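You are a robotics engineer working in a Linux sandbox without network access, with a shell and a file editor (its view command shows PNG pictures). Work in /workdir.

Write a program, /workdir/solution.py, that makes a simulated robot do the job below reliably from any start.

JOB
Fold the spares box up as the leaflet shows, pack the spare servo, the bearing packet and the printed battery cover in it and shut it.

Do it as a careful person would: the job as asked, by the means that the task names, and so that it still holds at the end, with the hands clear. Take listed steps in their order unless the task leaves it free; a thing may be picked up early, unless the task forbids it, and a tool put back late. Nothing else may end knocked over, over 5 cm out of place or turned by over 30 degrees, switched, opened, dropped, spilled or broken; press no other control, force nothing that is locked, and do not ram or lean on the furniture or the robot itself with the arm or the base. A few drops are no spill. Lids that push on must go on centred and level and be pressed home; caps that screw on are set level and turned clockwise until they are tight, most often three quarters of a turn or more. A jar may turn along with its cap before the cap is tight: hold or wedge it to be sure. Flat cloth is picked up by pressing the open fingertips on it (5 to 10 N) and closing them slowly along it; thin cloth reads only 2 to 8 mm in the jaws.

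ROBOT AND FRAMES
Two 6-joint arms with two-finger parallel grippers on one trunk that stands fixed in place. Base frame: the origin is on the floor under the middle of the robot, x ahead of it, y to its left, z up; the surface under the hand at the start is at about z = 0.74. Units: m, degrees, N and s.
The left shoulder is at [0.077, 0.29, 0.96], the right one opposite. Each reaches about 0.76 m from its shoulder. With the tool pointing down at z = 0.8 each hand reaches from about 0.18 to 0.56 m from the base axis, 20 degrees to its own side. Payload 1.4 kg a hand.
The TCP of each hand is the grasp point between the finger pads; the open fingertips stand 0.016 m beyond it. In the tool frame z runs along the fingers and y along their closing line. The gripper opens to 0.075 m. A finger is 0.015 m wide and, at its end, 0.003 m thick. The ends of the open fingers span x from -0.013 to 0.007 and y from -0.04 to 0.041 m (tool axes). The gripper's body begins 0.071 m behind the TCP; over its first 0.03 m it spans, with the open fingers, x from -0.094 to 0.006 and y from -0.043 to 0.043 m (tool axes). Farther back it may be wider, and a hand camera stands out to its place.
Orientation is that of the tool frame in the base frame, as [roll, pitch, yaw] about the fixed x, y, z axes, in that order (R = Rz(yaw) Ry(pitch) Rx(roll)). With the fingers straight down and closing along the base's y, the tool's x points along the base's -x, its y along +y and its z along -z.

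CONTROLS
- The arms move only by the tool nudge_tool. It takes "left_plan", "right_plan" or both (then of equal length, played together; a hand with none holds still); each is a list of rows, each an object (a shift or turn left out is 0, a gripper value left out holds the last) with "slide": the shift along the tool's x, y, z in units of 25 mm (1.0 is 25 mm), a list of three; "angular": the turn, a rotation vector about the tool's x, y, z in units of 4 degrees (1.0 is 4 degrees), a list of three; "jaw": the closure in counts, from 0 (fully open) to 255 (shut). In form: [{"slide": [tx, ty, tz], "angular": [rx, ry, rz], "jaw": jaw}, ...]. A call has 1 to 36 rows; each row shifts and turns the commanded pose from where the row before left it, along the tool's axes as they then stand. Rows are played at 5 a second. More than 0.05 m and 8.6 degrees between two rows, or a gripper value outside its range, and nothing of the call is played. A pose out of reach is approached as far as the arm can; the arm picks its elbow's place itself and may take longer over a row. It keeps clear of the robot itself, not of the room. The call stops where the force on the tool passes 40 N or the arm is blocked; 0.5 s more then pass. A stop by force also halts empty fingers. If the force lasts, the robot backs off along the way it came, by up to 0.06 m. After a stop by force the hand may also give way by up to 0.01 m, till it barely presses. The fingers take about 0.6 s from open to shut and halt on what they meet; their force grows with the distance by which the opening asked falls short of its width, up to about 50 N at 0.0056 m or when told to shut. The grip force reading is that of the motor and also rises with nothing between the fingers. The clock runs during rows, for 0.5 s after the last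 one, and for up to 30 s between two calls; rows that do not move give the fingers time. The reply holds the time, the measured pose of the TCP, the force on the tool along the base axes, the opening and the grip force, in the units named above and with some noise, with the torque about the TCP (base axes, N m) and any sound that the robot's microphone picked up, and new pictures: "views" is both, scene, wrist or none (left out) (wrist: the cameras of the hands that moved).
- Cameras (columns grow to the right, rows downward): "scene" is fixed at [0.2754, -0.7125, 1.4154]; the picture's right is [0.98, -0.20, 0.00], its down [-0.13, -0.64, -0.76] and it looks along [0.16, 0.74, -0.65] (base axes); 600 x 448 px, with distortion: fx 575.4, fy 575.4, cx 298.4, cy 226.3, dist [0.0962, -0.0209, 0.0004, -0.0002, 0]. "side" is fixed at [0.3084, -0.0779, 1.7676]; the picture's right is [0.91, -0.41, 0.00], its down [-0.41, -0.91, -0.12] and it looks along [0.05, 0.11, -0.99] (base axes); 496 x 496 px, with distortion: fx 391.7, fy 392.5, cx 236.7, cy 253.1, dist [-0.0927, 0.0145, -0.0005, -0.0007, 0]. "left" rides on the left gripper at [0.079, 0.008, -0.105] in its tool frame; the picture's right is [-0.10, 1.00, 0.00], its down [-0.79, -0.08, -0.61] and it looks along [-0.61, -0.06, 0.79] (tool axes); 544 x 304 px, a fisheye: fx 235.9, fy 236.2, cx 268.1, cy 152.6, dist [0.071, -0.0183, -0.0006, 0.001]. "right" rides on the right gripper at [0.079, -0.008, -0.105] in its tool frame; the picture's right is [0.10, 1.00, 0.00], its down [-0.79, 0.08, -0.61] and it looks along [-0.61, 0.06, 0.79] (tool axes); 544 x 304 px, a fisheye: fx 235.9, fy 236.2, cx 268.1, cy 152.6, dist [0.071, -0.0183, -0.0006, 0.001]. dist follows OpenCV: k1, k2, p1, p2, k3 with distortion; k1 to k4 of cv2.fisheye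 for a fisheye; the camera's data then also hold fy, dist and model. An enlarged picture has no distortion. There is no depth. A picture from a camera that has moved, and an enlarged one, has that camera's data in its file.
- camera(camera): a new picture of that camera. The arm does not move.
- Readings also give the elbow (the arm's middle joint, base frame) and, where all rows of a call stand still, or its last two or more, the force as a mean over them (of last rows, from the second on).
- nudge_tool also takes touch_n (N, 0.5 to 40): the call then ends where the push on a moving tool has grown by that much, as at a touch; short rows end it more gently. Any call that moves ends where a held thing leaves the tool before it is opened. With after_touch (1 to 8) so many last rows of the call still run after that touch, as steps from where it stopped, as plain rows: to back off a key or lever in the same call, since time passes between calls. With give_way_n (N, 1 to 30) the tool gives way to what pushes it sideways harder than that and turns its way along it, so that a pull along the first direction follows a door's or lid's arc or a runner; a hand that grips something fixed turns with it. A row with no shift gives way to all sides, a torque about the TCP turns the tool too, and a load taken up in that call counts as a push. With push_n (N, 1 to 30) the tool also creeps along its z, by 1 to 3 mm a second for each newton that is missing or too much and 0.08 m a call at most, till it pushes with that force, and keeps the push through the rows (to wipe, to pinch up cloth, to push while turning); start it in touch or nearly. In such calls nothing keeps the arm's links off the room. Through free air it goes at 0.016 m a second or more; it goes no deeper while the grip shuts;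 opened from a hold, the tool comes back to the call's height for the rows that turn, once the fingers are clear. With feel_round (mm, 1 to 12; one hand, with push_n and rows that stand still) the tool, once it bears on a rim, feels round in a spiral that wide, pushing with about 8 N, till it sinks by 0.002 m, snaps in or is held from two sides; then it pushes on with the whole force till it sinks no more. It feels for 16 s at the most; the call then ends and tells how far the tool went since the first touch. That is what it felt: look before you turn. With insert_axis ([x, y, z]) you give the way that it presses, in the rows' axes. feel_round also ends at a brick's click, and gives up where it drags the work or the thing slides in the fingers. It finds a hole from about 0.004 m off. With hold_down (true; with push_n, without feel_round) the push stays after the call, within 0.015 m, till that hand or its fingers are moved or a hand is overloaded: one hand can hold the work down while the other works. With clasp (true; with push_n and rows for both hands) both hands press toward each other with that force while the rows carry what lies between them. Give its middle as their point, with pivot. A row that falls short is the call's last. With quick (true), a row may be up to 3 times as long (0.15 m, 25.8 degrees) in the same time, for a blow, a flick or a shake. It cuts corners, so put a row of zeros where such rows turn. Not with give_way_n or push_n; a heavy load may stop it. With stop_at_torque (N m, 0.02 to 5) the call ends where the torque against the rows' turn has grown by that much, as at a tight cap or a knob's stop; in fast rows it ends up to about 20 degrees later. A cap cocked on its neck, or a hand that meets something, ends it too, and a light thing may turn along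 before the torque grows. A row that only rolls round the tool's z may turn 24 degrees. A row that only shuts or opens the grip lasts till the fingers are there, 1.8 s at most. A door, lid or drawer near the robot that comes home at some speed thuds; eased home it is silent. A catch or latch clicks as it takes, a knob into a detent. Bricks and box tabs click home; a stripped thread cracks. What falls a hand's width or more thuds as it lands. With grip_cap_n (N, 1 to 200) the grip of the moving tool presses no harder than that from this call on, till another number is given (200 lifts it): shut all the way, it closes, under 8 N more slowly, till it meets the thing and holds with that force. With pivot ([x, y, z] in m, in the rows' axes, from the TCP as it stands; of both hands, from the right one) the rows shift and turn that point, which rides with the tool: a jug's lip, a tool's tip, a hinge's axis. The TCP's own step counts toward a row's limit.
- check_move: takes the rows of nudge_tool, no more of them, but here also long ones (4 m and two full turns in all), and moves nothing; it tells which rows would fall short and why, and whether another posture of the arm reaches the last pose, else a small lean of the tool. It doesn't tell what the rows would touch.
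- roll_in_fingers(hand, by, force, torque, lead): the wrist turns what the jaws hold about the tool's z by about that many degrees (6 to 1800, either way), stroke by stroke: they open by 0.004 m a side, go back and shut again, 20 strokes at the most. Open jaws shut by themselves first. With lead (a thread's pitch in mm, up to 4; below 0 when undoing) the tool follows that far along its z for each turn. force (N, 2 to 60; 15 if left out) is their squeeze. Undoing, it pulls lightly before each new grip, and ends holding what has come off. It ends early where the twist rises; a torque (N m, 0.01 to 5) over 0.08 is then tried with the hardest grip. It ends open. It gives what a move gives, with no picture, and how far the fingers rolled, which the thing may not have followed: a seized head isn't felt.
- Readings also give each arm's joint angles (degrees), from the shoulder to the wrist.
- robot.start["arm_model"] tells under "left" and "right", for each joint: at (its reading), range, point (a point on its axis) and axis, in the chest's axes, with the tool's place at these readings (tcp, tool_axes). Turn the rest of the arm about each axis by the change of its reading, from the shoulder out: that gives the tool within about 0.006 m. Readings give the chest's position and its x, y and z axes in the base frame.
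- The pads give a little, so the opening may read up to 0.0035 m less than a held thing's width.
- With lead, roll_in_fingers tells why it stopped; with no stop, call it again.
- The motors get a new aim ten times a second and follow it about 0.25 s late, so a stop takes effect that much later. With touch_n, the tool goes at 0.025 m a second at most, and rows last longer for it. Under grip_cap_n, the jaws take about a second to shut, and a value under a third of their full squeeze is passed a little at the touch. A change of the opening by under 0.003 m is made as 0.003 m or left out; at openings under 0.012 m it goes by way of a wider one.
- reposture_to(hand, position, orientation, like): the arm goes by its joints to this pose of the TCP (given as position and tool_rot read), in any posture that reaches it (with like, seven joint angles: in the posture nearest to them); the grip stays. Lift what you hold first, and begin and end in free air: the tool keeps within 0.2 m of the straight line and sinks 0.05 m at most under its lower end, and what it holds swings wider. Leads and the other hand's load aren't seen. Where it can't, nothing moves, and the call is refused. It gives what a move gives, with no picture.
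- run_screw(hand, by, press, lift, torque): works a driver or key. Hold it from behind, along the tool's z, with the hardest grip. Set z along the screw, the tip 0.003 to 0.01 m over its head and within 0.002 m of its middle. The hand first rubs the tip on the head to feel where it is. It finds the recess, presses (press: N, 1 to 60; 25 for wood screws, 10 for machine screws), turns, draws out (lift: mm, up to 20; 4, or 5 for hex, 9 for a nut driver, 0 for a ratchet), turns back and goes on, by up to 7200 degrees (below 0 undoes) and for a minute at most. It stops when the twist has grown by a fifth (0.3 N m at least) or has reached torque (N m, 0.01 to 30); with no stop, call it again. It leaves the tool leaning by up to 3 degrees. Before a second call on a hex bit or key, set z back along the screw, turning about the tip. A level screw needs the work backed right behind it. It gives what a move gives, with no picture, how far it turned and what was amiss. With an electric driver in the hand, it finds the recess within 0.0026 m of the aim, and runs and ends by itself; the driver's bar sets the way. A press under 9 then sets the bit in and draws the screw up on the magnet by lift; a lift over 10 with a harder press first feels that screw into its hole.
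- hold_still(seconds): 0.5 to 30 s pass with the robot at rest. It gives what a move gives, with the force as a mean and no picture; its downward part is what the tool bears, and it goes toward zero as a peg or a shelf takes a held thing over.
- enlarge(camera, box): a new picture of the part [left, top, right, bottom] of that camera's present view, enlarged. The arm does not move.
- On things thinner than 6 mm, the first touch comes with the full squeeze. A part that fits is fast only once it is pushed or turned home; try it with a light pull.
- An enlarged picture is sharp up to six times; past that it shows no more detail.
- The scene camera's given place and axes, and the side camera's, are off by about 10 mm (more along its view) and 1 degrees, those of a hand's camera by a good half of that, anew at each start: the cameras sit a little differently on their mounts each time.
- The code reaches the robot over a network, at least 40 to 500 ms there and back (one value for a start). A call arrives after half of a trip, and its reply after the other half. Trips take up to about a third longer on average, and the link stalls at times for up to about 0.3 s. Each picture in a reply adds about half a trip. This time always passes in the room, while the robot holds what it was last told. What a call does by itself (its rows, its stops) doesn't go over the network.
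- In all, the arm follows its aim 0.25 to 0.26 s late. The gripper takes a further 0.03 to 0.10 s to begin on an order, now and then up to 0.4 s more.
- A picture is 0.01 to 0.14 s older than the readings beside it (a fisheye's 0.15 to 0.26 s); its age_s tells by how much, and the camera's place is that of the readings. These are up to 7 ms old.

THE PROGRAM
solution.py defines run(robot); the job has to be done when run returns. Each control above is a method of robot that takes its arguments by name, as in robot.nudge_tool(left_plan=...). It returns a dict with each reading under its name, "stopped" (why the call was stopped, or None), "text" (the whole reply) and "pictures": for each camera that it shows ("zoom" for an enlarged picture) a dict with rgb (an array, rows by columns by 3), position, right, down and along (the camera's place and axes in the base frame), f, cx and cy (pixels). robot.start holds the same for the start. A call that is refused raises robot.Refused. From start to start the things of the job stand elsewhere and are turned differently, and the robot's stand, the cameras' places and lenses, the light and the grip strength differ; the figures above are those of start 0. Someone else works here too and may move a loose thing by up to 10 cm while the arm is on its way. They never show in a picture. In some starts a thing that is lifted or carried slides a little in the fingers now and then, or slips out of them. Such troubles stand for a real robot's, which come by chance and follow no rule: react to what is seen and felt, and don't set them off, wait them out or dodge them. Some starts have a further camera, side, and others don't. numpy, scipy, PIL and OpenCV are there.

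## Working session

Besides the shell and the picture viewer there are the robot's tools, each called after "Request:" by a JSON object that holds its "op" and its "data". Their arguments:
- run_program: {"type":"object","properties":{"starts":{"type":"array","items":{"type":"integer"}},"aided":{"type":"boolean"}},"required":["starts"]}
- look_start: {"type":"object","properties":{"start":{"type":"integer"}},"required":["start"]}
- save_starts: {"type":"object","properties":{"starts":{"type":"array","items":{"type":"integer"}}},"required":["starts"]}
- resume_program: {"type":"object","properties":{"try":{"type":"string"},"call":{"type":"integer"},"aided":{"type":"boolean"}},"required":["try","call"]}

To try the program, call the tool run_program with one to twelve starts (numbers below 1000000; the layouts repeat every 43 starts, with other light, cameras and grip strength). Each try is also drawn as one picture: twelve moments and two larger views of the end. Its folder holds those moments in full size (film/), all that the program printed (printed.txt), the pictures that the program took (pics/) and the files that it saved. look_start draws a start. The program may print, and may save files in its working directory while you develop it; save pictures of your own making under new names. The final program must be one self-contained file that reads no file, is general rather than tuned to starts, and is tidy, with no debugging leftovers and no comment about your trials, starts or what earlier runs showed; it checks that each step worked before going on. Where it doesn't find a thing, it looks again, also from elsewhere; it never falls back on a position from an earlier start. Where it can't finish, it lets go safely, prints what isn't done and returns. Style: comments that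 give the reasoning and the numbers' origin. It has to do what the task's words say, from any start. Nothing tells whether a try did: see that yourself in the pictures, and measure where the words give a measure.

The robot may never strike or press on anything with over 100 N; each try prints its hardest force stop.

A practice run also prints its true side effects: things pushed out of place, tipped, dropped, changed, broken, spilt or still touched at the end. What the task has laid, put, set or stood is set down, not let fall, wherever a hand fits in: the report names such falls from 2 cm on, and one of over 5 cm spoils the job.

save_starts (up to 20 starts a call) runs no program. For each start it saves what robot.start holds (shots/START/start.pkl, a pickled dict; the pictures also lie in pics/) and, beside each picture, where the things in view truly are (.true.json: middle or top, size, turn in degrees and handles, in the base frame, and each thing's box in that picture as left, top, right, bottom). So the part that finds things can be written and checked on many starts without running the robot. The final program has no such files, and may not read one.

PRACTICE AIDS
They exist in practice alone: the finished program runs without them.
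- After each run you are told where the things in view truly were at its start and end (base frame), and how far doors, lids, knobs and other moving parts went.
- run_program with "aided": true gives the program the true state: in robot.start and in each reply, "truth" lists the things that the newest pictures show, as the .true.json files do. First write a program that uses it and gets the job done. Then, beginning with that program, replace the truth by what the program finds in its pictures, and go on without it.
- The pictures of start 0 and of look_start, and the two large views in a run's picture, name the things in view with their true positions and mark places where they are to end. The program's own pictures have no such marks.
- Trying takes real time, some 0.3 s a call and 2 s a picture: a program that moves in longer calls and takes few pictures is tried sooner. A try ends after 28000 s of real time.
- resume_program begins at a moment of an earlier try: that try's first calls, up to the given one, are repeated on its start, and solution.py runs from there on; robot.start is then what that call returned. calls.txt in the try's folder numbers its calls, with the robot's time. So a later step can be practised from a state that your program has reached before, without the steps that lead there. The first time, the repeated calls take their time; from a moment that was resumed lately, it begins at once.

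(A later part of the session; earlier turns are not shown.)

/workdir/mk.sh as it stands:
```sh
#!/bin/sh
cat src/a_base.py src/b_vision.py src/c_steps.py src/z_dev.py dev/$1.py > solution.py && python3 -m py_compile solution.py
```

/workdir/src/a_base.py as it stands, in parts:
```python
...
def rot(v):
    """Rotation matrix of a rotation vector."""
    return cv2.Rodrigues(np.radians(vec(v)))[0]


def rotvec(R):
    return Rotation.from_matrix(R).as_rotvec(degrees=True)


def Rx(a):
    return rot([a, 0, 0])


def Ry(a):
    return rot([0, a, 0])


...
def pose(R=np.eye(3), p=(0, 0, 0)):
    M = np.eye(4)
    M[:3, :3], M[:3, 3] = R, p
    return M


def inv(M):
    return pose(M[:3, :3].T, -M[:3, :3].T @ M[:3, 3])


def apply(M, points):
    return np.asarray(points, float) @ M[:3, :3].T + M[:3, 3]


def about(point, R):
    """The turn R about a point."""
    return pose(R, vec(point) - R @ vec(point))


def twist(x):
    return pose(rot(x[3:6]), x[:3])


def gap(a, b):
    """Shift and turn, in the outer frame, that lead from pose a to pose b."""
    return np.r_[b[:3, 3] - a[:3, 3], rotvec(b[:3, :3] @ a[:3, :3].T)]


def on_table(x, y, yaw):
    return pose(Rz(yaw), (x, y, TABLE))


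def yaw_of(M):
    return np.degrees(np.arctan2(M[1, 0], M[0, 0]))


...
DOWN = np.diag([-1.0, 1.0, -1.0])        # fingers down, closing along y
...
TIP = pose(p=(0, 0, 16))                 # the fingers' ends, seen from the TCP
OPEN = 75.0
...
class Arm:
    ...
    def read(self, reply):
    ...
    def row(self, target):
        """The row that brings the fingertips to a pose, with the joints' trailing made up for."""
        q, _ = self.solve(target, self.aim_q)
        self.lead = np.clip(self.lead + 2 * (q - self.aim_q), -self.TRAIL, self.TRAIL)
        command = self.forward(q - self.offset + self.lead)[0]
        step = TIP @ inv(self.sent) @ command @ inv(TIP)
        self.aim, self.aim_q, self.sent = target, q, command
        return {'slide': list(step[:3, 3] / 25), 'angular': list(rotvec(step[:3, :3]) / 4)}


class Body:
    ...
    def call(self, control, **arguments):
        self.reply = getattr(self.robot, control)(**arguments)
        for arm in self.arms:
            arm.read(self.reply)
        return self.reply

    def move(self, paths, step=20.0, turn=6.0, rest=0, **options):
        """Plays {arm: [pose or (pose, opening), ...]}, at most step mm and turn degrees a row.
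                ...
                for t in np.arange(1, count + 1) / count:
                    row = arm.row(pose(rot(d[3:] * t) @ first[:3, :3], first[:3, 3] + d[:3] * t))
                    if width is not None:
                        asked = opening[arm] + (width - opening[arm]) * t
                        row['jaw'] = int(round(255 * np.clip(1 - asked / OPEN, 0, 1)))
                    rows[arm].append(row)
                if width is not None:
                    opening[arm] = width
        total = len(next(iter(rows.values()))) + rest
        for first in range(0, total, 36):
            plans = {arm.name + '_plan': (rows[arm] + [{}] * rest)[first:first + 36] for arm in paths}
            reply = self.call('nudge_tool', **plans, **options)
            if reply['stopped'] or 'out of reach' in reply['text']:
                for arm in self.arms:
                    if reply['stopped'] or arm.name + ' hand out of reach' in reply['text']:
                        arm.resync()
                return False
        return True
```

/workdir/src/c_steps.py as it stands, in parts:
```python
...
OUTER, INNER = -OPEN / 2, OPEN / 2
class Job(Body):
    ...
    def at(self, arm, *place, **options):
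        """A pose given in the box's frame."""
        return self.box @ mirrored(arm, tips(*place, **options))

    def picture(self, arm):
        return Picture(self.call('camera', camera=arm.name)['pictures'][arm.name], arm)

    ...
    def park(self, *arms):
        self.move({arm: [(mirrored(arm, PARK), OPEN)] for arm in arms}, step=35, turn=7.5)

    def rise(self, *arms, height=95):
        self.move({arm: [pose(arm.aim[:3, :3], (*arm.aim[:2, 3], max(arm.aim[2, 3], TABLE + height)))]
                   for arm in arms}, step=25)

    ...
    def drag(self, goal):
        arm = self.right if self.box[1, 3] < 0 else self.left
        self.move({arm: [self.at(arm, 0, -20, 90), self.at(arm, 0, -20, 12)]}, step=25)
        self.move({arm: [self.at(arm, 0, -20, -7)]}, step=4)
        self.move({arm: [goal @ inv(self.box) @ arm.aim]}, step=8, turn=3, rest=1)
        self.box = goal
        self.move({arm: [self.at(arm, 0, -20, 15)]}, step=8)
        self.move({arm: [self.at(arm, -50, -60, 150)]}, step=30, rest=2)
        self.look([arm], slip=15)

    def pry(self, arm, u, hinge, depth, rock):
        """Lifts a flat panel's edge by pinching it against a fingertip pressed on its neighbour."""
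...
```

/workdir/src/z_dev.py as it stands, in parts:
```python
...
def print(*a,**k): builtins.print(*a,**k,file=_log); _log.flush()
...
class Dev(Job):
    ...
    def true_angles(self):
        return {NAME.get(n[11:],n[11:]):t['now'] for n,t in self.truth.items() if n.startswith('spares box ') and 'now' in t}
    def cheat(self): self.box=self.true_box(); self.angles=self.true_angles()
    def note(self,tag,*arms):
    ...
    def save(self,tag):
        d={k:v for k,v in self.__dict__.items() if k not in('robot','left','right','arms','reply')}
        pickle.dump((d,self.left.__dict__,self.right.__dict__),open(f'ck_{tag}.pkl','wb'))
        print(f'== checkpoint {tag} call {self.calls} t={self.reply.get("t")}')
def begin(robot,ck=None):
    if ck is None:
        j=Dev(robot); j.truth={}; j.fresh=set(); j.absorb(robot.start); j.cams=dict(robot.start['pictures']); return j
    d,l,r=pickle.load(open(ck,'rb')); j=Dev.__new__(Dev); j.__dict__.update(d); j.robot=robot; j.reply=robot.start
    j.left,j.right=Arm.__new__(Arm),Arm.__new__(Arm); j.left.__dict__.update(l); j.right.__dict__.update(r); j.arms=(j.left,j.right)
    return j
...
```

Request:
{"op": "run_program", "data": {"starts": [6], "aided": true}}

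```text
start 6: the program ran to its end; ended at 20 s after 8 calls; force stops 0; side effects: none; picture: runs/019_start6/film.png
truly, at the start (base frame, m): spares box middle [0.373, 0.037, 0.741], turned -91.0 degrees; spare servo middle [0.334, 0.242, 0.75], turned -49.0 degrees; spares box inside top [0.374, 0.037, 0.742], turned -91.0 degrees; bearing packet middle [0.511, 0.222, 0.749], turned 95.0 degrees; printed battery cover middle [0.392, -0.167, 0.749], turned 151.0 degrees; spares box right front ear middle [0.281, -0.074, 0.741], turned to -0.0 degrees (shut 90.0, open 0.0); spares box left side middle [0.375, 0.15, 0.741], turned to -0.0 degrees (shut 90.0, open 0.0); spares box left front ear middle [0.286, 0.152, 0.741], turned to -0.0 degrees (shut 90.0, open 0.0); spares box right side middle [0.37, -0.076, 0.741], turned to -0.0 degrees (shut 90.0, open 0.0); spares box front wall middle [0.284, 0.039, 0.741], turned to -0.0 degrees (shut 90.0, open 0.0); spares box wall top middle [0.254, 0.04, 0.741], turned to -0.0 degrees (shut 90.0, open 0.0); spares box inner wall middle [0.225, 0.04, 0.741], turned to -0.0 degrees (shut 90.0, open 0.0); spares box left back ear middle [0.464, 0.148, 0.741], turned to 0.0 degrees (shut 90.0, open 0.0); white tray middle [0.465, 0.405, 0.758], turned -90.0 degrees; spares box right back ear middle [0.459, -0.077, 0.741], turned to 0.0 degrees (shut 90.0, open 0.0); orange plug middle [0.345, -0.262, 0.746], turned -90.0 degrees
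truly, at the end (base frame, m): spares box middle [0.373, 0.037, 0.741], turned -91.0 degrees; spare servo middle [0.334, 0.242, 0.75], turned -49.0 degrees; spares box inside top [0.374, 0.037, 0.742], turned -91.0 degrees; bearing packet middle [0.511, 0.222, 0.749], turned 95.0 degrees; printed battery cover middle [0.392, -0.167, 0.749], turned 151.0 degrees; spares box front wall middle [0.284, 0.039, 0.741], turned to -0.0 degrees (shut 90.0, open 0.0); spares box left side middle [0.375, 0.15, 0.741], turned to -0.0 degrees (shut 90.0, open 0.0); spares box left front ear middle [0.286, 0.152, 0.741], turned to -0.0 degrees (shut 90.0, open 0.0); spares box wall top middle [0.254, 0.04, 0.741], turned to -0.0 degrees (shut 90.0, open 0.0); spares box inner wall middle [0.225, 0.04, 0.741], turned to -0.0 degrees (shut 90.0, open 0.0); spares box back wall middle [0.462, 0.035, 0.741], turned to -0.0 degrees (shut 90.0, open 0.0); spares box left back ear middle [0.464, 0.148, 0.741], turned to 0.0 degrees (shut 90.0, open 0.0); orange plug middle [0.345, -0.262, 0.746], turned -90.0 degrees; spares box right side middle [0.37, -0.076, 0.741], turned to -0.0 degrees (shut 90.0, open 0.0); spares box right front ear middle [0.281, -0.074, 0.741], turned to -0.0 degrees (shut 90.0, open 0.0); yellow plug middle [0.3, -0.382, 0.746], turned -90.0 degrees
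truly, parts that move: spares box right front ear turns from 90 (shut) to 0 (open) degrees: -0 at the start, -0 to -0 on the way, -0 at the end; spares box left side turns from 90 (shut) to 0 (open) degrees: -0 at the start, -0 to -0 on the way, -0 at the end; spares box left front ear turns from 90 (shut) to 0 (open) degrees: -0 at the start, -0 to -0 on the way, -0 at the end; spares box right side turns from 90 (shut) to 0 (open) degrees: -0 at the start, -0 to -0 on the way, -0 at the end; spares box front wall turns from 90 (shut) to 0 (open) degrees: -0 at the start, -0 to -0 on the way, -0 at the end; spares box wall top turns from 90 (shut) to 0 (open) degrees: -0 at the start, -0 to -0 on the way, -0 at the end; spares box inner wall turns from 90 (shut) to 0 (open) degrees: -0 at the start, -0 to -0 on the way, -0 at the end; spares box left back ear turns from 90 (shut) to 0 (open) degrees: 0 at the start, 0 to 0 on the way, 0 at the end
```

```bash
cd /workdir && cat > lg <<'E'
#!/bin/sh
d=$(ls -d runs/* | tail -1); n=${d%%_*}; for x in ${n}_*; do echo "# $x"; cut -c1-${1:-260} $x/log.txt; done
E
chmod +x lg; ./lg; tail -2 $(ls -d runs/* | tail -1)/calls.txt
```

```text
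# runs/019_start6
Traceback (most recent call last):
  File "solution.py", line 685, in run
    try: experiment(robot)
         ~~~~~~~~~~^^^^^^^
  File "solution.py", line 689, in experiment
    print('share',j.learn_arms()); j.X=j.box@inv(B0)
                  ~~~~~~~~~~~~^^
  File "solution.py", line 594, in learn_arms
    self.park(arm)
    ~~~~~~~~~^^^^^
  File "solution.py", line 580, in park
    self.move({arm: [(mirrored(arm, PARK), OPEN)] for arm in arms}, step=35, turn=7.5)
    ~~~~~~~~~^^^^^^^^^^^^^^^^^^^^^^^^^^^^^^^^^^^^^^^^^^^^^^^^^^^^^^^^^^^^^^^^^^^^^^^^^
  File "solution.py", line 210, in move
    reply = self.call('nudge_tool', **plans, **options)
  File "solution.py", line 641, in call
    r=super().call(control,**k); self.calls+=1; self.absorb(r)
  File "solution.py", line 178, in call
    self.reply = getattr(self.robot, control)(**arguments)
                 ~~~~~~~~~~~~~~~~~~~~~~~~~~~~^^^^^^^^^^^^^
Refused: row 1 steps farther than a row can; nothing moved

6 17.2 s nudge_tool
7 19.6 s nudge_tool
```

```bash
cd /workdir && python3 - <<'E'
s=open('src/a_base.py').read()
s=s.replace("""        self.aim, self.aim_q, self.sent = target, q, command
        return {'slide': list(step[:3, 3] / 25), 'angular': list(rotvec(step[:3, :3]) / 4)}
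""","""        # A row may go 50 mm and 8.6 degrees; what is left over goes into the next one.
        x = gap(np.eye(4), step)
        x /= max(1, np.linalg.norm(x[:3]) / 49, np.linalg.norm(x[3:]) / 8.5)
        self.aim, self.aim_q, self.sent = target, q, self.sent @ inv(TIP) @ twist(x) @ TIP
        return {'slide': x[:3].round(3) / 25, 'angular': x[3:].round(3) / 4}
""").replace("x[:3].round(3) / 25, 'angular': x[3:].round(3) / 4}","(x[:3] / 25).round(5).tolist(), 'angular': (x[3:] / 4).round(5).tolist()}")
s=s.replace("""        total = len(next(iter(rows.values()))) + rest
        for first in range(0, total, 36):
            plans = {arm.name + '_plan': (rows[arm] + [{}] * rest)[first:first + 36] for arm in paths}
""","""        for arm in paths:
            rows[arm] += [arm.row(arm.aim) for _ in range(rest)]
        for first in range(0, len(rows[arm]), 36):
            plans = {arm.name + '_plan': rows[arm][first:first + 36] for arm in paths}
""")
open('src/a_base.py','w').write(s)
s=open('src/c_steps.py').read().replace('turn=7.5','turn=7')
open('src/c_steps.py','w').write(s)
E
./mk.sh x1
```

```text
(no output)
```

Request:
{"op": "run_program", "data": {"starts": [6], "aided": true}}

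```text
start 6: the program ran to its end; ended at 62 s after 21 calls; force stops 0; side effects: none; picture: runs/020_start6/film.png
truly, at the start (base frame, m): spares box middle [0.373, 0.037, 0.741], turned -91.0 degrees; spare servo middle [0.334, 0.242, 0.75], turned -49.0 degrees; spares box inside top [0.374, 0.037, 0.742], turned -91.0 degrees; bearing packet middle [0.511, 0.222, 0.749], turned 95.0 degrees; printed battery cover middle [0.392, -0.167, 0.749], turned 151.0 degrees; spares box right front ear middle [0.281, -0.074, 0.741], turned to -0.0 degrees (shut 90.0, open 0.0); spares box left side middle [0.375, 0.15, 0.741], turned to -0.0 degrees (shut 90.0, open 0.0); spares box left front ear middle [0.286, 0.152, 0.741], turned to -0.0 degrees (shut 90.0, open 0.0); spares box right side middle [0.37, -0.076, 0.741], turned to -0.0 degrees (shut 90.0, open 0.0); spares box front wall middle [0.284, 0.039, 0.741], turned to -0.0 degrees (shut 90.0, open 0.0); spares box wall top middle [0.254, 0.04, 0.741], turned to -0.0 degrees (shut 90.0, open 0.0); spares box inner wall middle [0.225, 0.04, 0.741], turned to -0.0 degrees (shut 90.0, open 0.0); spares box left back ear middle [0.464, 0.148, 0.741], turned to 0.0 degrees (shut 90.0, open 0.0); white tray middle [0.465, 0.405, 0.758], turned -90.0 degrees; spares box right back ear middle [0.459, -0.077, 0.741], turned to 0.0 degrees (shut 90.0, open 0.0); orange plug middle [0.345, -0.262, 0.746], turned -90.0 degrees
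truly, at the end (base frame, m): spares box middle [0.377, 0.012, 0.741], turned -90.0 degrees; spare servo middle [0.334, 0.242, 0.75], turned -49.0 degrees; spares box inside top [0.378, 0.012, 0.742], turned -90.0 degrees; bearing packet middle [0.511, 0.222, 0.749], turned 95.0 degrees; printed battery cover middle [0.456, -0.169, 0.749], turned 150.0 degrees; spares box front wall middle [0.288, 0.013, 0.741], turned to 0.0 degrees (shut 90.0, open 0.0); spares box left front ear middle [0.288, 0.125, 0.741], turned to 0.0 degrees (shut 90.0, open 0.0); orange plug middle [0.345, -0.262, 0.746], turned -90.0 degrees; spares box left side middle [0.377, 0.126, 0.741], turned to 0.0 degrees (shut 90.0, open 0.0); spares box wall top middle [0.258, 0.013, 0.741], turned to -0.0 degrees (shut 90.0, open 0.0); spares box inner wall middle [0.23, 0.013, 0.741], turned to -0.0 degrees (shut 90.0, open 0.0); yellow plug middle [0.3, -0.382, 0.746], turned -90.0 degrees; spares box back wall middle [0.466, 0.012, 0.741], turned to -0.0 degrees (shut 90.0, open 0.0); spares box left back ear middle [0.466, 0.125, 0.741], turned to 0.1 degrees (shut 90.0, open 0.0); red plug middle [0.435, -0.262, 0.746], turned -90.0 degrees; blue plug middle [0.39, -0.382, 0.746], turned -90.0 degrees
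truly, parts that move: spares box right front ear turns from 90 (shut) to 0 (open) degrees: -0 at the start, -0 to -0 on the way, 0 at the end; spares box left side turns from 90 (shut) to 0 (open) degrees: -0 at the start, -0 to -0 on the way, 0 at the end; spares box left front ear turns from 90 (shut) to 0 (open) degrees: -0 at the start, -0 to -0 on the way, 0 at the end; spares box right side turns from 90 (shut) to 0 (open) degrees: -0 at the start, -0 to 0.1 on the way, 0.1 at the end; spares box front wall turns from 90 (shut) to 0 (open) degrees: -0 at the start, -0 to -0 on the way, 0 at the end; spares box wall top turns from 90 (shut) to 0 (open) degrees: -0 at the start, -0 to -0 on the way, -0 at the end; spares box inner wall turns from 90 (shut) to 0 (open) degrees: -0 at the start, -0 to -0 on the way, -0 at the end; spares box left back ear turns from 90 (shut) to 0 (open) degrees: 0 at the start, 0 to 0.1 on the way, 0.1 at the end
```

```bash
cd /workdir && ./lg; tail -1 $(ls -d runs/* | tail -1)/calls.txt
```

```text
# runs/020_start6
share 1.0
[-0.3  0.   0.9  1.5 -2.5  0.3] [ 0.3 -1.4 -1.   0.1  0.   0.2]
[-0.9 -0.2  1.5  2.2 -0.4  0.7] [ -2.9  -3.1 -17.1  -0.2   0.    0.5]
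 15 cal         | dbox[0. 0. 0.] z0 t0
== checkpoint cal call 15 t=44.5
Traceback (most recent call last):
  File "solution.py", line 689, in run
    try: experiment(robot)
         ~~~~~~~~~~^^^^^^^
  File "solution.py", line 696, in experiment
    j.drag(on_table(365,-5,0)); j.note('dragged'); print(j.box[:3,3],yaw_of(j.box)); j.park(*j.arms); j.save('drag')
    ~~~~~~^^^^^^^^^^^^^^^^^^^^
  File "solution.py", line 618, in drag
    self.look([arm], slip=15)
    ~~~~~~~~~^^^^^^^^^^^^^^^^
  File "solution.py", line 606, in look
    pictures = [self.picture(arm) for arm in arms]
                ~~~~~~~~~~~~^^^^^
  File "solution.py", line 575, in picture
    return Picture(self.call('camera', camera=arm.name)['pictures'][arm.name], arm)
                   ~~~~~~~~~^^^^^^^^^^^^^^^^^^^^^^^^^^^
  File "solution.py", line 645, in call
    r=super().call(control,**k); self.calls+=1; self.absorb(r)
  File "solution.py", line 183, in call
    arm.read(self.reply)
    ~~~~~~~~^^^^^^^^^^^^
  File "solution.py", line 138, in read
    R = Rotation.from_euler('xyz', reply[n + '_tool_rot'], degrees=True).as_matrix()
                                   ~~~~~^^^^^^^^^^^^^^^^^
KeyError: 'left_tool_rot'

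21 62.2 s camera
```

```bash
cd /workdir && python3 - <<'E'
s=open('src/a_base.py').read()
s=s.replace("""        for arm in self.arms:
            arm.read(self.reply)
        return self.reply""","""        for arm in self.arms:
            if arm.name + '_position' in self.reply:
                arm.read(self.reply)
        return self.reply""")
open('src/a_base.py','w').write(s)
s=open('src/c_steps.py').read()
s=s.replace("""        self.move({arm: [goal @ inv(self.box) @ arm.aim]}, step=8, turn=3, rest=1)
        self.box = goal
        self.move({arm: [self.at(arm, 0, -20, 15)]}, step=8)
""","""        self.note('pressed', arm)
        held = inv(arm.now) @ self.box
        for _ in range(3):
            left = goal @ inv(self.box)
            self.move({arm: [left @ arm.aim]}, step=8, turn=3, rest=1)
            M = arm.now @ held
            self.box = on_table(*(M[:2, 3]), yaw_of(M))
            self.note('drag', arm)
        self.move({arm: [self.at(arm, 0, -20, -5), self.at(arm, 0, -20, 15)]}, step=8)
        self.note('off', arm)
""")
open('src/c_steps.py','w').write(s)
E
cat > dev/x1.py <<'E'
def experiment(robot):
    j=begin(robot,'/workdir/runs/020_start6/ck_cal.pkl')
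    j.drag(on_table(365,5,0)); j.note('dragged'); print(j.box[:3,3],yaw_of(j.box)); j.park(*j.arms); j.save('drag')
    for arm in (j.right,j.left):
        j.cheat(); j.pry(arm,0,86,54,20); j.rise(arm); j.park(arm)
    j.save('pry')
E
./mk.sh x1
```

```text
(no output)
```

Request:
{"op": "resume_program", "data": {"try": "020_start6", "call": 15, "aided": true}}

```text
start 6: the program ran to its end; ended at 92 s after 25 calls; force stops 0; side effects: none; picture: runs/021_start6/film.png
truly, at the start (base frame, m): spares box middle [0.373, 0.037, 0.741], turned -91.0 degrees; spare servo middle [0.334, 0.242, 0.75], turned -49.0 degrees; spares box inside top [0.374, 0.037, 0.742], turned -91.0 degrees; bearing packet middle [0.511, 0.222, 0.749], turned 95.0 degrees; printed battery cover middle [0.392, -0.167, 0.749], turned 151.0 degrees; spares box right front ear middle [0.281, -0.074, 0.741], turned to -0.0 degrees (shut 90.0, open 0.0); spares box left side middle [0.375, 0.15, 0.741], turned to -0.0 degrees (shut 90.0, open 0.0); spares box left front ear middle [0.286, 0.152, 0.741], turned to -0.0 degrees (shut 90.0, open 0.0); spares box right side middle [0.37, -0.076, 0.741], turned to -0.0 degrees (shut 90.0, open 0.0); spares box front wall middle [0.284, 0.039, 0.741], turned to -0.0 degrees (shut 90.0, open 0.0); spares box wall top middle [0.254, 0.04, 0.741], turned to -0.0 degrees (shut 90.0, open 0.0); spares box inner wall middle [0.225, 0.04, 0.741], turned to -0.0 degrees (shut 90.0, open 0.0); spares box left back ear middle [0.464, 0.148, 0.741], turned to 0.0 degrees (shut 90.0, open 0.0); white tray middle [0.465, 0.405, 0.758], turned -90.0 degrees; spares box right back ear middle [0.459, -0.077, 0.741], turned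 to 0.0 degrees (shut 90.0, open 0.0); orange plug middle [0.345, -0.262, 0.746], turned -90.0 degrees
truly, at the end (base frame, m): spares box middle [0.378, 0.016, 0.741], turned -90.0 degrees; spare servo middle [0.334, 0.242, 0.75], turned -49.0 degrees; spares box inside top [0.379, 0.016, 0.742], turned -90.0 degrees; bearing packet middle [0.511, 0.222, 0.749], turned 95.0 degrees; printed battery cover middle [0.456, -0.169, 0.749], turned 150.0 degrees; orange plug middle [0.345, -0.262, 0.746], turned -90.0 degrees; yellow plug middle [0.3, -0.382, 0.746], turned -90.0 degrees; red plug middle [0.435, -0.262, 0.746], turned -90.0 degrees; blue plug middle [0.39, -0.382, 0.746], turned -90.0 degrees; spares box left front ear middle [0.29, 0.129, 0.742], turned to 0.0 degrees (shut 90.0, open 0.0); spares box left side middle [0.379, 0.129, 0.742], turned to 1.2 degrees (shut 90.0, open 0.0); spares box right front ear middle [0.288, -0.096, 0.741], turned to -0.0 degrees (shut 90.0, open 0.0); spares box right side middle [0.377, -0.097, 0.741], turned to 0.3 degrees (shut 90.0, open 0.0); white tray middle [0.465, 0.405, 0.758], turned -90.0 degrees; spares box left back ear middle [0.467, 0.128, 0.742], turned to 0.2 degrees (shut 90.0, open 0.0); spares box right back ear middle [0.466, -0.097, 0.741], turned to 0.1 degrees (shut 90.0, open 0.0)
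truly, parts that move: spares box right front ear turns from 90 (shut) to 0 (open) degrees: -0 at the start, -0 to -0 on the way, -0 at the end; spares box left side turns from 90 (shut) to 0 (open) degrees: -0 at the start, -0 to 1.2 on the way, 1.2 at the end; spares box left front ear turns from 90 (shut) to 0 (open) degrees: -0 at the start, -0 to -0 on the way, 0 at the end; spares box right side turns from 90 (shut) to 0 (open) degrees: -0 at the start, -0 to 0.7 on the way, 0.3 at the end; spares box front wall turns from 90 (shut) to 0 (open) degrees: -0 at the start, -0 to 0.1 on the way, -0 at the end; spares box wall top turns from 90 (shut) to 0 (open) degrees: -0 at the start, -0 to -0 on the way, -0 at the end; spares box inner wall turns from 90 (shut) to 0 (open) degrees: -0 at the start, -0 to -0 on the way, -0 at the end; spares box left back ear turns from 90 (shut) to 0 (open) degrees: 0 at the start, 0 to 0.2 on the way, 0.2 at the end
```

```bash
cd /workdir && ./lg; tail -1 $(ls -d runs/* | tail -1)/calls.txt
```

```text
# runs/021_start6
 17 pressed     | dbox[0. 0. 0.] z0 t0 | L[-1.7 20.   0.7] lag[ 2. -0. -8.  0. -0. -0.] w75 g0 F[0. 1. 6.]
 18 drag        | dbox[-1.2  5.2 -0.7] z0 t0 | L[-0.7 14.9  2. ] lag[ 2. -7. -9. -1. -1.  0.] w75 g0 F[-2.  2.  4.]
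 19 drag        | dbox[-2.2  6.1 -0.7] z0 t0 | L[ 0.4 14.   1.8] lag[ 1. -6. -9. -1. -1.  0.] w75 g0 F[-1.  2.  2.]
 20 drag        | dbox[-2.4  6.6 -0.7] z0 t0 | L[ 0.5 13.5  1.8] lag[-0. -5. -9. -1. -1.  0.] w75 g0 F[2. 1. 4.]
 21 off         | dbox[-2.4  6.6 -0.7] z0 t0 | L[ 3.9 15.6 14.4] lag[-2. -2.  1. -0. -0.  0.] w75 g0 F[ 0.  0. -1.]
   NOTE 23 None ['taken']
 23 dragged     | dbox[-0.9  0.4 -0.1] z0 t0
[364.6  10.2 740. ] -0.6434500744489121
== checkpoint drag call 24 t=59.8
 26 landed      | dbox[0. 0. 0.] z0 t0 | R[  -3.5 -110.7   -0.8] lag[  3.   0. -17.  -0.  -1.  -0.] w75 g0 F[-2. -2. 10.]
 27 squeezed   Rs=1 | dbox[ 1. -1.  0.] z0 t0 | R[  -3.9 -107.2   -0.8] lag[  3.  -0. -17.  -0.  -1.  -0.] w62 g8 F[-1. -3. 10.]
 28 rocked      | dbox[ 1. -1.  0.] z0 t0 | R[  -3.5 -104.9   10.6] lag[  2.  -2. -15.  -0.  -1.  -0.] w57 g0 F[-4. -2.  6.]
 30 pried       | dbox[ 1. -1.  0.] z0 t0 | R[   4.2 -111.7   40.6] lag[-5. -0. -3.  0.  1. -0.] w75 g0 F[ 2.  2. -2.]
 34 landed      | dbox[0. 0. 0.] z0 t0 | L[ -1.8 109.4  -0.2] lag[  2.   1. -17.   0.  -0.  -0.] w75 g0 F[-2.  3. 12.]
 35 squeezed    | dbox[0. 1. 0.] z0 t0 | L[ -0.9 106.4  -0.3] lag[  1.   1. -17.   1.  -1.   0.] w64 g5 F[-1.  2. 10.]
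 36 rocked     Ls=1 | dbox[0. 2. 0.] z0 t0 | L[ -0.9 102.3  10.9] lag[  1.   4. -15.   1.  -0.   0.] w56 g0 F[-3.  2.  8.]
 38 pried      Ls=1 | dbox[ 0.   2.  -0.3] z0 t0 | L[  3.3 110.6  40.8] lag[-4.  1. -3. -0.  1.  0.] w75 g0 F[ 0. -1. -2.]
== checkpoint pry call 40 t=92.2
40 92.2 s nudge_tool
```

```bash
cd /workdir && cat > dev/x2.py <<'E'
def trial(j,arm,tilt=-0.5,pitch=0,depth=-17,cap=8,w=56,rock=10,rate=4,out=8,wait=6,flat=True,u=0,dz=0):
    nm=arm.name+' side'; ang=lambda: j.true_angles()[nm]
    j.cheat(); edge=-140; R0=Ry(pitch)@DOWN; R=Rx(tilt)@R0
    if flat and abs(ang())>0.15:
        j.move({arm:[(j.at(arm,u,-132,12,R0,OUTER),OPEN)]}); j.move({arm:[j.at(arm,u,-132,-4,R0,OUTER)]},step=5); j.move({arm:[j.at(arm,u,-132,10,R0,OUTER)]}); j.cheat()
    a0=ang()
    j.move({arm:[(j.at(arm,u,edge-out,12,R,OUTER),OPEN)]})
    j.move({arm:[j.at(arm,u,edge-out,depth,R,OUTER)]},step=5)
    j.move({arm:[(j.at(arm,u,edge-out+2,depth,R,OUTER),w)]},rest=wait,grip_cap_n=cap); a1=ang(); g1,w1=arm.grip,arm.width; F=arm.force[2]
    j.move({arm:[about(apply(j.box,(u,-arm.side*(edge-out+2+37.5+w1/2),depth)),rot(j.box[:3,0]*rock*arm.side))@pose(p=(0,0,dz))@arm.aim]},turn=rate); a2=ang(); g2=arm.grip
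    j.move({arm:[(None,OPEN)]},rest=2)
    j.move({arm:[j.at(arm,u,edge-out,12,R,OUTER)]},grip_cap_n=200)
    return f'a0 {a0:.1f} F{F:.0f} sq {a1:.1f} g{g1:.0f} w{w1:.0f} -> {a2:.1f} g{g2:.0f} res {ang():.1f}'
def experiment(robot):
    j=begin(robot,'/workdir/runs/021_start6/ck_drag.pkl'); arm=j.right
    j.move({arm:[j.at(arm,0,-110,60)]}); j.picture(arm)
    for k in [{},dict(cap=4),dict(cap=15),dict(cap=30),dict(depth=-30),dict(depth=-30,cap=15),dict(depth=-8,cap=4),dict(tilt=3),dict(tilt=6),dict(tilt=3,depth=-30),dict(tilt=6,depth=-30,cap=15),dict(tilt=-4),dict(tilt=-4,depth=-30),dict(pitch=-15),dict(pitch=10),dict(pitch=-30),dict(rate=8),dict(rate=1.5),dict(wait=2),dict(w=62),dict(w=45,cap=15)]:
        print(k,trial(j,arm,**k))
E
./mk.sh x2
```

```text
(no output)
```

Request:
{"op": "resume_program", "data": {"try": "021_start6", "call": 24, "aided": true}}

```text
start 6: the program ran to its end; ended at 290 s after 155 calls; force stops 1, the hardest at 40 N; side effects: none; picture: runs/022_start6/film.png
truly, at the start (base frame, m): spares box middle [0.373, 0.037, 0.741], turned -91.0 degrees; spare servo middle [0.334, 0.242, 0.75], turned -49.0 degrees; spares box inside top [0.374, 0.037, 0.742], turned -91.0 degrees; bearing packet middle [0.511, 0.222, 0.749], turned 95.0 degrees; printed battery cover middle [0.392, -0.167, 0.749], turned 151.0 degrees; spares box right front ear middle [0.281, -0.074, 0.741], turned to -0.0 degrees (shut 90.0, open 0.0); spares box left side middle [0.375, 0.15, 0.741], turned to -0.0 degrees (shut 90.0, open 0.0); spares box left front ear middle [0.286, 0.152, 0.741], turned to -0.0 degrees (shut 90.0, open 0.0); spares box right side middle [0.37, -0.076, 0.741], turned to -0.0 degrees (shut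 90.0, open 0.0); spares box front wall middle [0.284, 0.039, 0.741], turned to -0.0 degrees (shut 90.0, open 0.0); spares box wall top middle [0.254, 0.04, 0.741], turned to -0.0 degrees (shut 90.0, open 0.0); spares box inner wall middle [0.225, 0.04, 0.741], turned to -0.0 degrees (shut 90.0, open 0.0); spares box left back ear middle [0.464, 0.148, 0.741], turned to 0.0 degrees (shut 90.0, open 0.0); white tray middle [0.465, 0.405, 0.758], turned -90.0 degrees; spares box right back ear middle [0.459, -0.077, 0.741], turned to 0.0 degrees (shut 90.0, open 0.0); orange plug middle [0.345, -0.262, 0.746], turned -90.0 degrees
truly, at the end (base frame, m): spares box middle [0.388, 0.049, 0.741], turned -93.0 degrees; spare servo middle [0.334, 0.242, 0.75], turned -49.0 degrees; spares box inside top [0.39, 0.049, 0.742], turned -93.0 degrees; bearing packet middle [0.511, 0.222, 0.749], turned 95.0 degrees; printed battery cover middle [0.456, -0.169, 0.749], turned 150.0 degrees; spares box right side middle [0.382, -0.064, 0.741], turned to 0.9 degrees (shut 90.0, open 0.0); spares box right front ear middle [0.293, -0.058, 0.742], turned to 0.3 degrees (shut 90.0, open 0.0); spares box right back ear middle [0.47, -0.068, 0.742], turned to 0.3 degrees (shut 90.0, open 0.0); spares box front wall middle [0.299, 0.054, 0.741], turned to 0.0 degrees (shut 90.0, open 0.0); spares box back wall middle [0.477, 0.044, 0.741], turned to 0.0 degrees (shut 90.0, open 0.0); spares box wall top middle [0.27, 0.056, 0.741], turned to -0.1 degrees (shut 90.0, open 0.0); spares box inner wall middle [0.241, 0.057, 0.741], turned to -0.1 degrees (shut 90.0, open 0.0); spares box right lid wing middle [0.56, -0.063, 0.741], turned to 0.3 degrees (shut 90.0, open 0.0); orange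 plug middle [0.345, -0.262, 0.746], turned -90.0 degrees; red plug middle [0.435, -0.262, 0.746], turned -90.0 degrees; spares box left front ear middle [0.306, 0.167, 0.741], turned to 0.1 degrees (shut 90.0, open 0.0)
truly, parts that move: spares box right front ear turns from 90 (shut) to 0 (open) degrees: -0 at the start, -0 to 0.3 on the way, 0.3 at the end; spares box left side turns from 90 (shut) to 0 (open) degrees: -0 at the start, -0 to 0.1 on the way, 0.1 at the end; spares box left front ear turns from 90 (shut) to 0 (open) degrees: -0 at the start, -0 to 0.2 on the way, 0.1 at the end; spares box right side turns from 90 (shut) to 0 (open) degrees: -0 at the start, -0 to 13.3 on the way, 0.9 at the end; spares box front wall turns from 90 (shut) to 0 (open) degrees: -0 at the start, -0 to 0.2 on the way, 0 at the end; spares box wall top turns from 90 (shut) to 0 (open) degrees: -0 at the start, -0.1 to -0 on the way, -0.1 at the end; spares box inner wall turns from 90 (shut) to 0 (open) degrees: -0 at the start, -0.1 to -0 on the way, -0.1 at the end; spares box left back ear turns from 90 (shut) to 0 (open) degrees: 0 at the start, 0 to 0.1 on the way, 0.1 at the end
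```

```bash
cd /workdir && ./lg; tail -1 $(ls -d runs/* | tail -1)/calls.txt
```

```text
# runs/022_start6
   NOTE 26 None ['taken']
{} a0 0.1 F9 sq 0.6 g5 w64 -> 0.3 g0 res 0.3
{'cap': 4} a0 -0.0 F10 sq 0.1 g5 w66 -> 0.1 g0 res 0.1
{'cap': 15} a0 0.1 F8 sq 1.1 g6 w58 -> 12.0 g5 res 0.3
{'cap': 30} a0 -0.0 F10 sq 1.1 g6 w56 -> 0.0 g0 res 0.1
{'depth': -30} a0 0.1 F16 sq 0.1 g10 w66 -> 12.8 g8 res 0.1
{'depth': -30, 'cap': 15} a0 0.1 F17 sq 0.3 g13 w65 -> 13.3 g9 res 0.1
{'depth': -8, 'cap': 4} a0 0.1 F5 sq 0.6 g3 w66 -> 0.5 g0 res 0.5
{'tilt': 3} a0 -0.0 F8 sq 0.1 g3 w56 -> 0.0 g0 res 0.1
{'tilt': 6} a0 0.1 F9 sq 0.1 g1 w58 -> 0.1 g0 res 0.2
{'tilt': 3, 'depth': -30} a0 -0.0 F15 sq 0.1 g6 w58 -> 10.0 g5 res 0.1
{'tilt': 6, 'depth': -30, 'cap': 15} a0 0.1 F16 sq 0.1 g1 w58 -> 0.1 g0 res 0.0
{'tilt': -4} a0 0.0 F10 sq 0.1 g0 w55 -> 0.1 g0 res 0.1
{'tilt': -4, 'depth': -30} a0 0.1 F16 sq 0.1 g0 w55 -> 0.1 g0 res 0.1
{'pitch': -15} a0 0.1 F14 sq 0.7 g10 w67 -> 0.8 g0 res 0.8
{'pitch': 10} a0 -0.0 F8 sq 1.2 g4 w56 -> 11.6 g4 res 0.3
   NOTE 137 stopped in row 3 (right hand): the force on the tool passed its limit at 40 N (the readings are from after the stop); the commanded pose is now the measured one []
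{'pitch': -30} a0 0.0 F0 sq 0.7 g0 w66 -> 0.7 g0 res 0.7
{'rate': 8} a0 -0.0 F9 sq 0.5 g7 w64 -> 1.1 g0 res 1.1
{'rate': 1.5} a0 0.0 F10 sq 0.1 g6 w66 -> 0.1 g0 res 0.1
{'wait': 2} a0 0.1 F10 sq 0.1 g5 w66 -> 0.1 g0 res 0.1
{'w': 62} a0 0.1 F11 sq 0.4 g7 w63 -> 1.2 g0 res 1.2
{'w': 45, 'cap': 15} a0 -0.0 F11 sq 1.2 g11 w58 -> 0.9 g0 res 0.9
179 289.4 s nudge_tool
```

```bash
cd /workdir && python3 - <<'E'
s=open('dev/x2.py').read()
s=s[:s.index('def experiment')]+'''def experiment(robot):
    j=begin(robot,'/workdir/runs/021_start6/ck_drag.pkl')
    for arm in j.arms:
        j.cheat(); j.move({arm:[j.at(arm,0,-110,60)]}); j.picture(arm)
        for k in [dict(depth=d,cap=c,tilt=t,w=w) for d,c,t,w in ((-30,12,0,56),(-30,12,1.5,56),(-30,12,-1.5,56),(-30,25,0,50),(-40,12,0,56),(-40,12,1.5,56),(-40,12,-1.5,56),(-40,25,0,50),(-40,6,0,56),(-50,15,0.5,54),(-35,15,0.5,54))]:
            print(arm.name,list(k.values()),trial(j,arm,**k))
        print(arm.name,trial(j,arm,depth=-35,cap=15,tilt=0.5,w=54,rock=24))
        j.rise(arm); j.park(arm)
    j.save('pry')
'''
s=s.replace("j.move({arm:[j.at(arm,u,edge-out,depth,R,OUTER)]},step=5)","j.move({arm:[j.at(arm,u,edge-out,-3,R,OUTER)]},step=3); j.move({arm:[j.at(arm,u,edge-out,depth,R,OUTER)]},step=8)")
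open('dev/x2.py','w').write(s)
E
./mk.sh x2
```

```text
(no output)
```

Request:
{"op": "resume_program", "data": {"try": "021_start6", "call": 24, "aided": true}}

```text
start 6: the program ran to its end; ended at 364 s after 203 calls; force stops 0; side effects: none; picture: runs/023_start6/film.png
truly, at the start (base frame, m): spares box middle [0.373, 0.037, 0.741], turned -91.0 degrees; spare servo middle [0.334, 0.242, 0.75], turned -49.0 degrees; spares box inside top [0.374, 0.037, 0.742], turned -91.0 degrees; bearing packet middle [0.511, 0.222, 0.749], turned 95.0 degrees; printed battery cover middle [0.392, -0.167, 0.749], turned 151.0 degrees; spares box right front ear middle [0.281, -0.074, 0.741], turned to -0.0 degrees (shut 90.0, open 0.0); spares box left side middle [0.375, 0.15, 0.741], turned to -0.0 degrees (shut 90.0, open 0.0); spares box left front ear middle [0.286, 0.152, 0.741], turned to -0.0 degrees (shut 90.0, open 0.0); spares box right side middle [0.37, -0.076, 0.741], turned to -0.0 degrees (shut 90.0, open 0.0); spares box front wall middle [0.284, 0.039, 0.741], turned to -0.0 degrees (shut 90.0, open 0.0); spares box wall top middle [0.254, 0.04, 0.741], turned to -0.0 degrees (shut 90.0, open 0.0); spares box inner wall middle [0.225, 0.04, 0.741], turned to -0.0 degrees (shut 90.0, open 0.0); spares box left back ear middle [0.464, 0.148, 0.741], turned to 0.0 degrees (shut 90.0, open 0.0); white tray middle [0.465, 0.405, 0.758], turned -90.0 degrees; spares box right back ear middle [0.459, -0.077, 0.741], turned to 0.0 degrees (shut 90.0, open 0.0); orange plug middle [0.345, -0.262, 0.746], turned -90.0 degrees
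truly, at the end (base frame, m): spares box middle [0.379, 0.026, 0.741], turned -89.0 degrees; spare servo middle [0.334, 0.242, 0.75], turned -49.0 degrees; spares box inside top [0.38, 0.026, 0.742], turned -89.0 degrees; bearing packet middle [0.511, 0.222, 0.749], turned 95.0 degrees; printed battery cover middle [0.456, -0.169, 0.749], turned 150.0 degrees; orange plug middle [0.345, -0.262, 0.746], turned -90.0 degrees; yellow plug middle [0.3, -0.382, 0.746], turned -90.0 degrees; red plug middle [0.435, -0.262, 0.746], turned -90.0 degrees; blue plug middle [0.39, -0.382, 0.746], turned -90.0 degrees; spares box left front ear middle [0.289, 0.138, 0.744], turned to 0.1 degrees (shut 90.0, open 0.0); spares box left side middle [0.378, 0.139, 0.744], turned to 6.9 degrees (shut 90.0, open 0.0); spares box right front ear middle [0.292, -0.087, 0.743], turned to 0.3 degrees (shut 90.0, open 0.0); spares box right side middle [0.381, -0.087, 0.743], turned to 3.6 degrees (shut 90.0, open 0.0); white tray middle [0.465, 0.405, 0.758], turned -90.0 degrees; spares box left back ear middle [0.466, 0.14, 0.744], turned to 0.2 degrees (shut 90.0, open 0.0); spares box right back ear middle [0.469, -0.085, 0.743], turned to 0.5 degrees (shut 90.0, open 0.0)
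truly, parts that move: spares box right front ear turns from 90 (shut) to 0 (open) degrees: -0 at the start, -0 to 0.4 on the way, 0.3 at the end; spares box left side turns from 90 (shut) to 0 (open) degrees: -0 at the start, -0 to 13.7 on the way, 6.9 at the end; spares box left front ear turns from 90 (shut) to 0 (open) degrees: -0 at the start, -0 to 0.3 on the way, 0.1 at the end; spares box right side turns from 90 (shut) to 0 (open) degrees: -0 at the start, -0 to 12.8 on the way, 3.6 at the end; spares box front wall turns from 90 (shut) to 0 (open) degrees: -0 at the start, -0 to 0.2 on the way, 0.1 at the end; spares box wall top turns from 90 (shut) to 0 (open) degrees: -0 at the start, -0.1 to -0 on the way, -0.1 at the end; spares box inner wall turns from 90 (shut) to 0 (open) degrees: -0 at the start, -0.1 to -0 on the way, -0.1 at the end; spares box left back ear turns from 90 (shut) to 0 (open) degrees: 0 at the start, 0 to 0.6 on the way, 0.2 at the end
```

```bash
cd /workdir && ./lg
```

```text
# runs/023_start6
   NOTE 26 None ['taken']
left [-30, 12, 0, 56] a0 0.0 F18 sq 0.0 g8 w64 -> 12.5 g8 res 0.1
left [-30, 12, 1.5, 56] a0 0.1 F18 sq 0.1 g12 w62 -> 11.1 g10 res 0.1
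left [-30, 12, -1.5, 56] a0 0.1 F17 sq 0.3 g14 w65 -> 0.9 g0 res 0.9
left [-30, 25, 0, 50] a0 -0.0 F16 sq 1.2 g15 w53 -> 11.9 g12 res 0.2
left [-40, 12, 0, 56] a0 -0.0 F21 sq 0.3 g11 w66 -> 12.6 g9 res 0.1
left [-40, 12, 1.5, 56] a0 0.1 F22 sq 0.3 g12 w63 -> 11.0 g10 res 0.2
left [-40, 12, -1.5, 56] a0 -0.0 F24 sq 0.1 g12 w65 -> 13.7 g9 res 0.1
left [-40, 25, 0, 50] a0 0.1 F23 sq 0.7 g21 w58 -> 12.3 g10 res 0.2
left [-40, 6, 0, 56] a0 -0.0 F23 sq 0.2 g5 w68 -> 0.2 g0 res 0.2
left [-50, 15, 0.5, 54] a0 -0.0 F26 sq 0.1 g13 w65 -> 11.8 g10 res 0.2
left [-35, 15, 0.5, 54] a0 -0.0 F21 sq 0.1 g9 w65 -> 12.3 g13 res 0.1
left a0 0.1 F20 sq 0.1 g14 w64 -> 6.5 g0 res 6.5
   NOTE 132 None ['taken']
right [-30, 12, 0, 56] a0 0.1 F16 sq 0.1 g12 w66 -> 0.0 g0 res 0.1
right [-30, 12, 1.5, 56] a0 0.1 F14 sq 0.2 g8 w60 -> 11.2 g7 res 0.1
right [-30, 12, -1.5, 56] a0 0.1 F15 sq 0.0 g2 w55 -> 0.1 g0 res 0.1
right [-30, 25, 0, 50] a0 0.1 F14 sq 1.3 g11 w52 -> 11.8 g8 res 0.1
right [-40, 12, 0, 56] a0 0.1 F19 sq 0.2 g10 w65 -> 12.7 g9 res 0.1
right [-40, 12, 1.5, 56] a0 0.1 F18 sq 0.1 g8 w64 -> 11.4 g10 res 0.1
right [-40, 12, -1.5, 56] a0 0.1 F18 sq 0.5 g14 w67 -> 0.6 g0 res 0.6
right [-40, 25, 0, 50] a0 -0.0 F18 sq 1.1 g10 w52 -> 11.7 g10 res 0.3
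right [-40, 6, 0, 56] a0 -0.0 F19 sq 0.1 g4 w68 -> 12.6 g4 res 0.1
right [-50, 15, 0.5, 54] a0 0.1 F22 sq 0.1 g11 w66 -> 12.2 g14 res 0.1
right [-35, 15, 0.5, 54] a0 0.1 F18 sq 0.2 g13 w66 -> 12.8 g10 res 0.3
right a0 0.0 F17 sq 0.1 g12 w65 -> 3.6 g0 res 3.6
== checkpoint pry call 227 t=364.2
```

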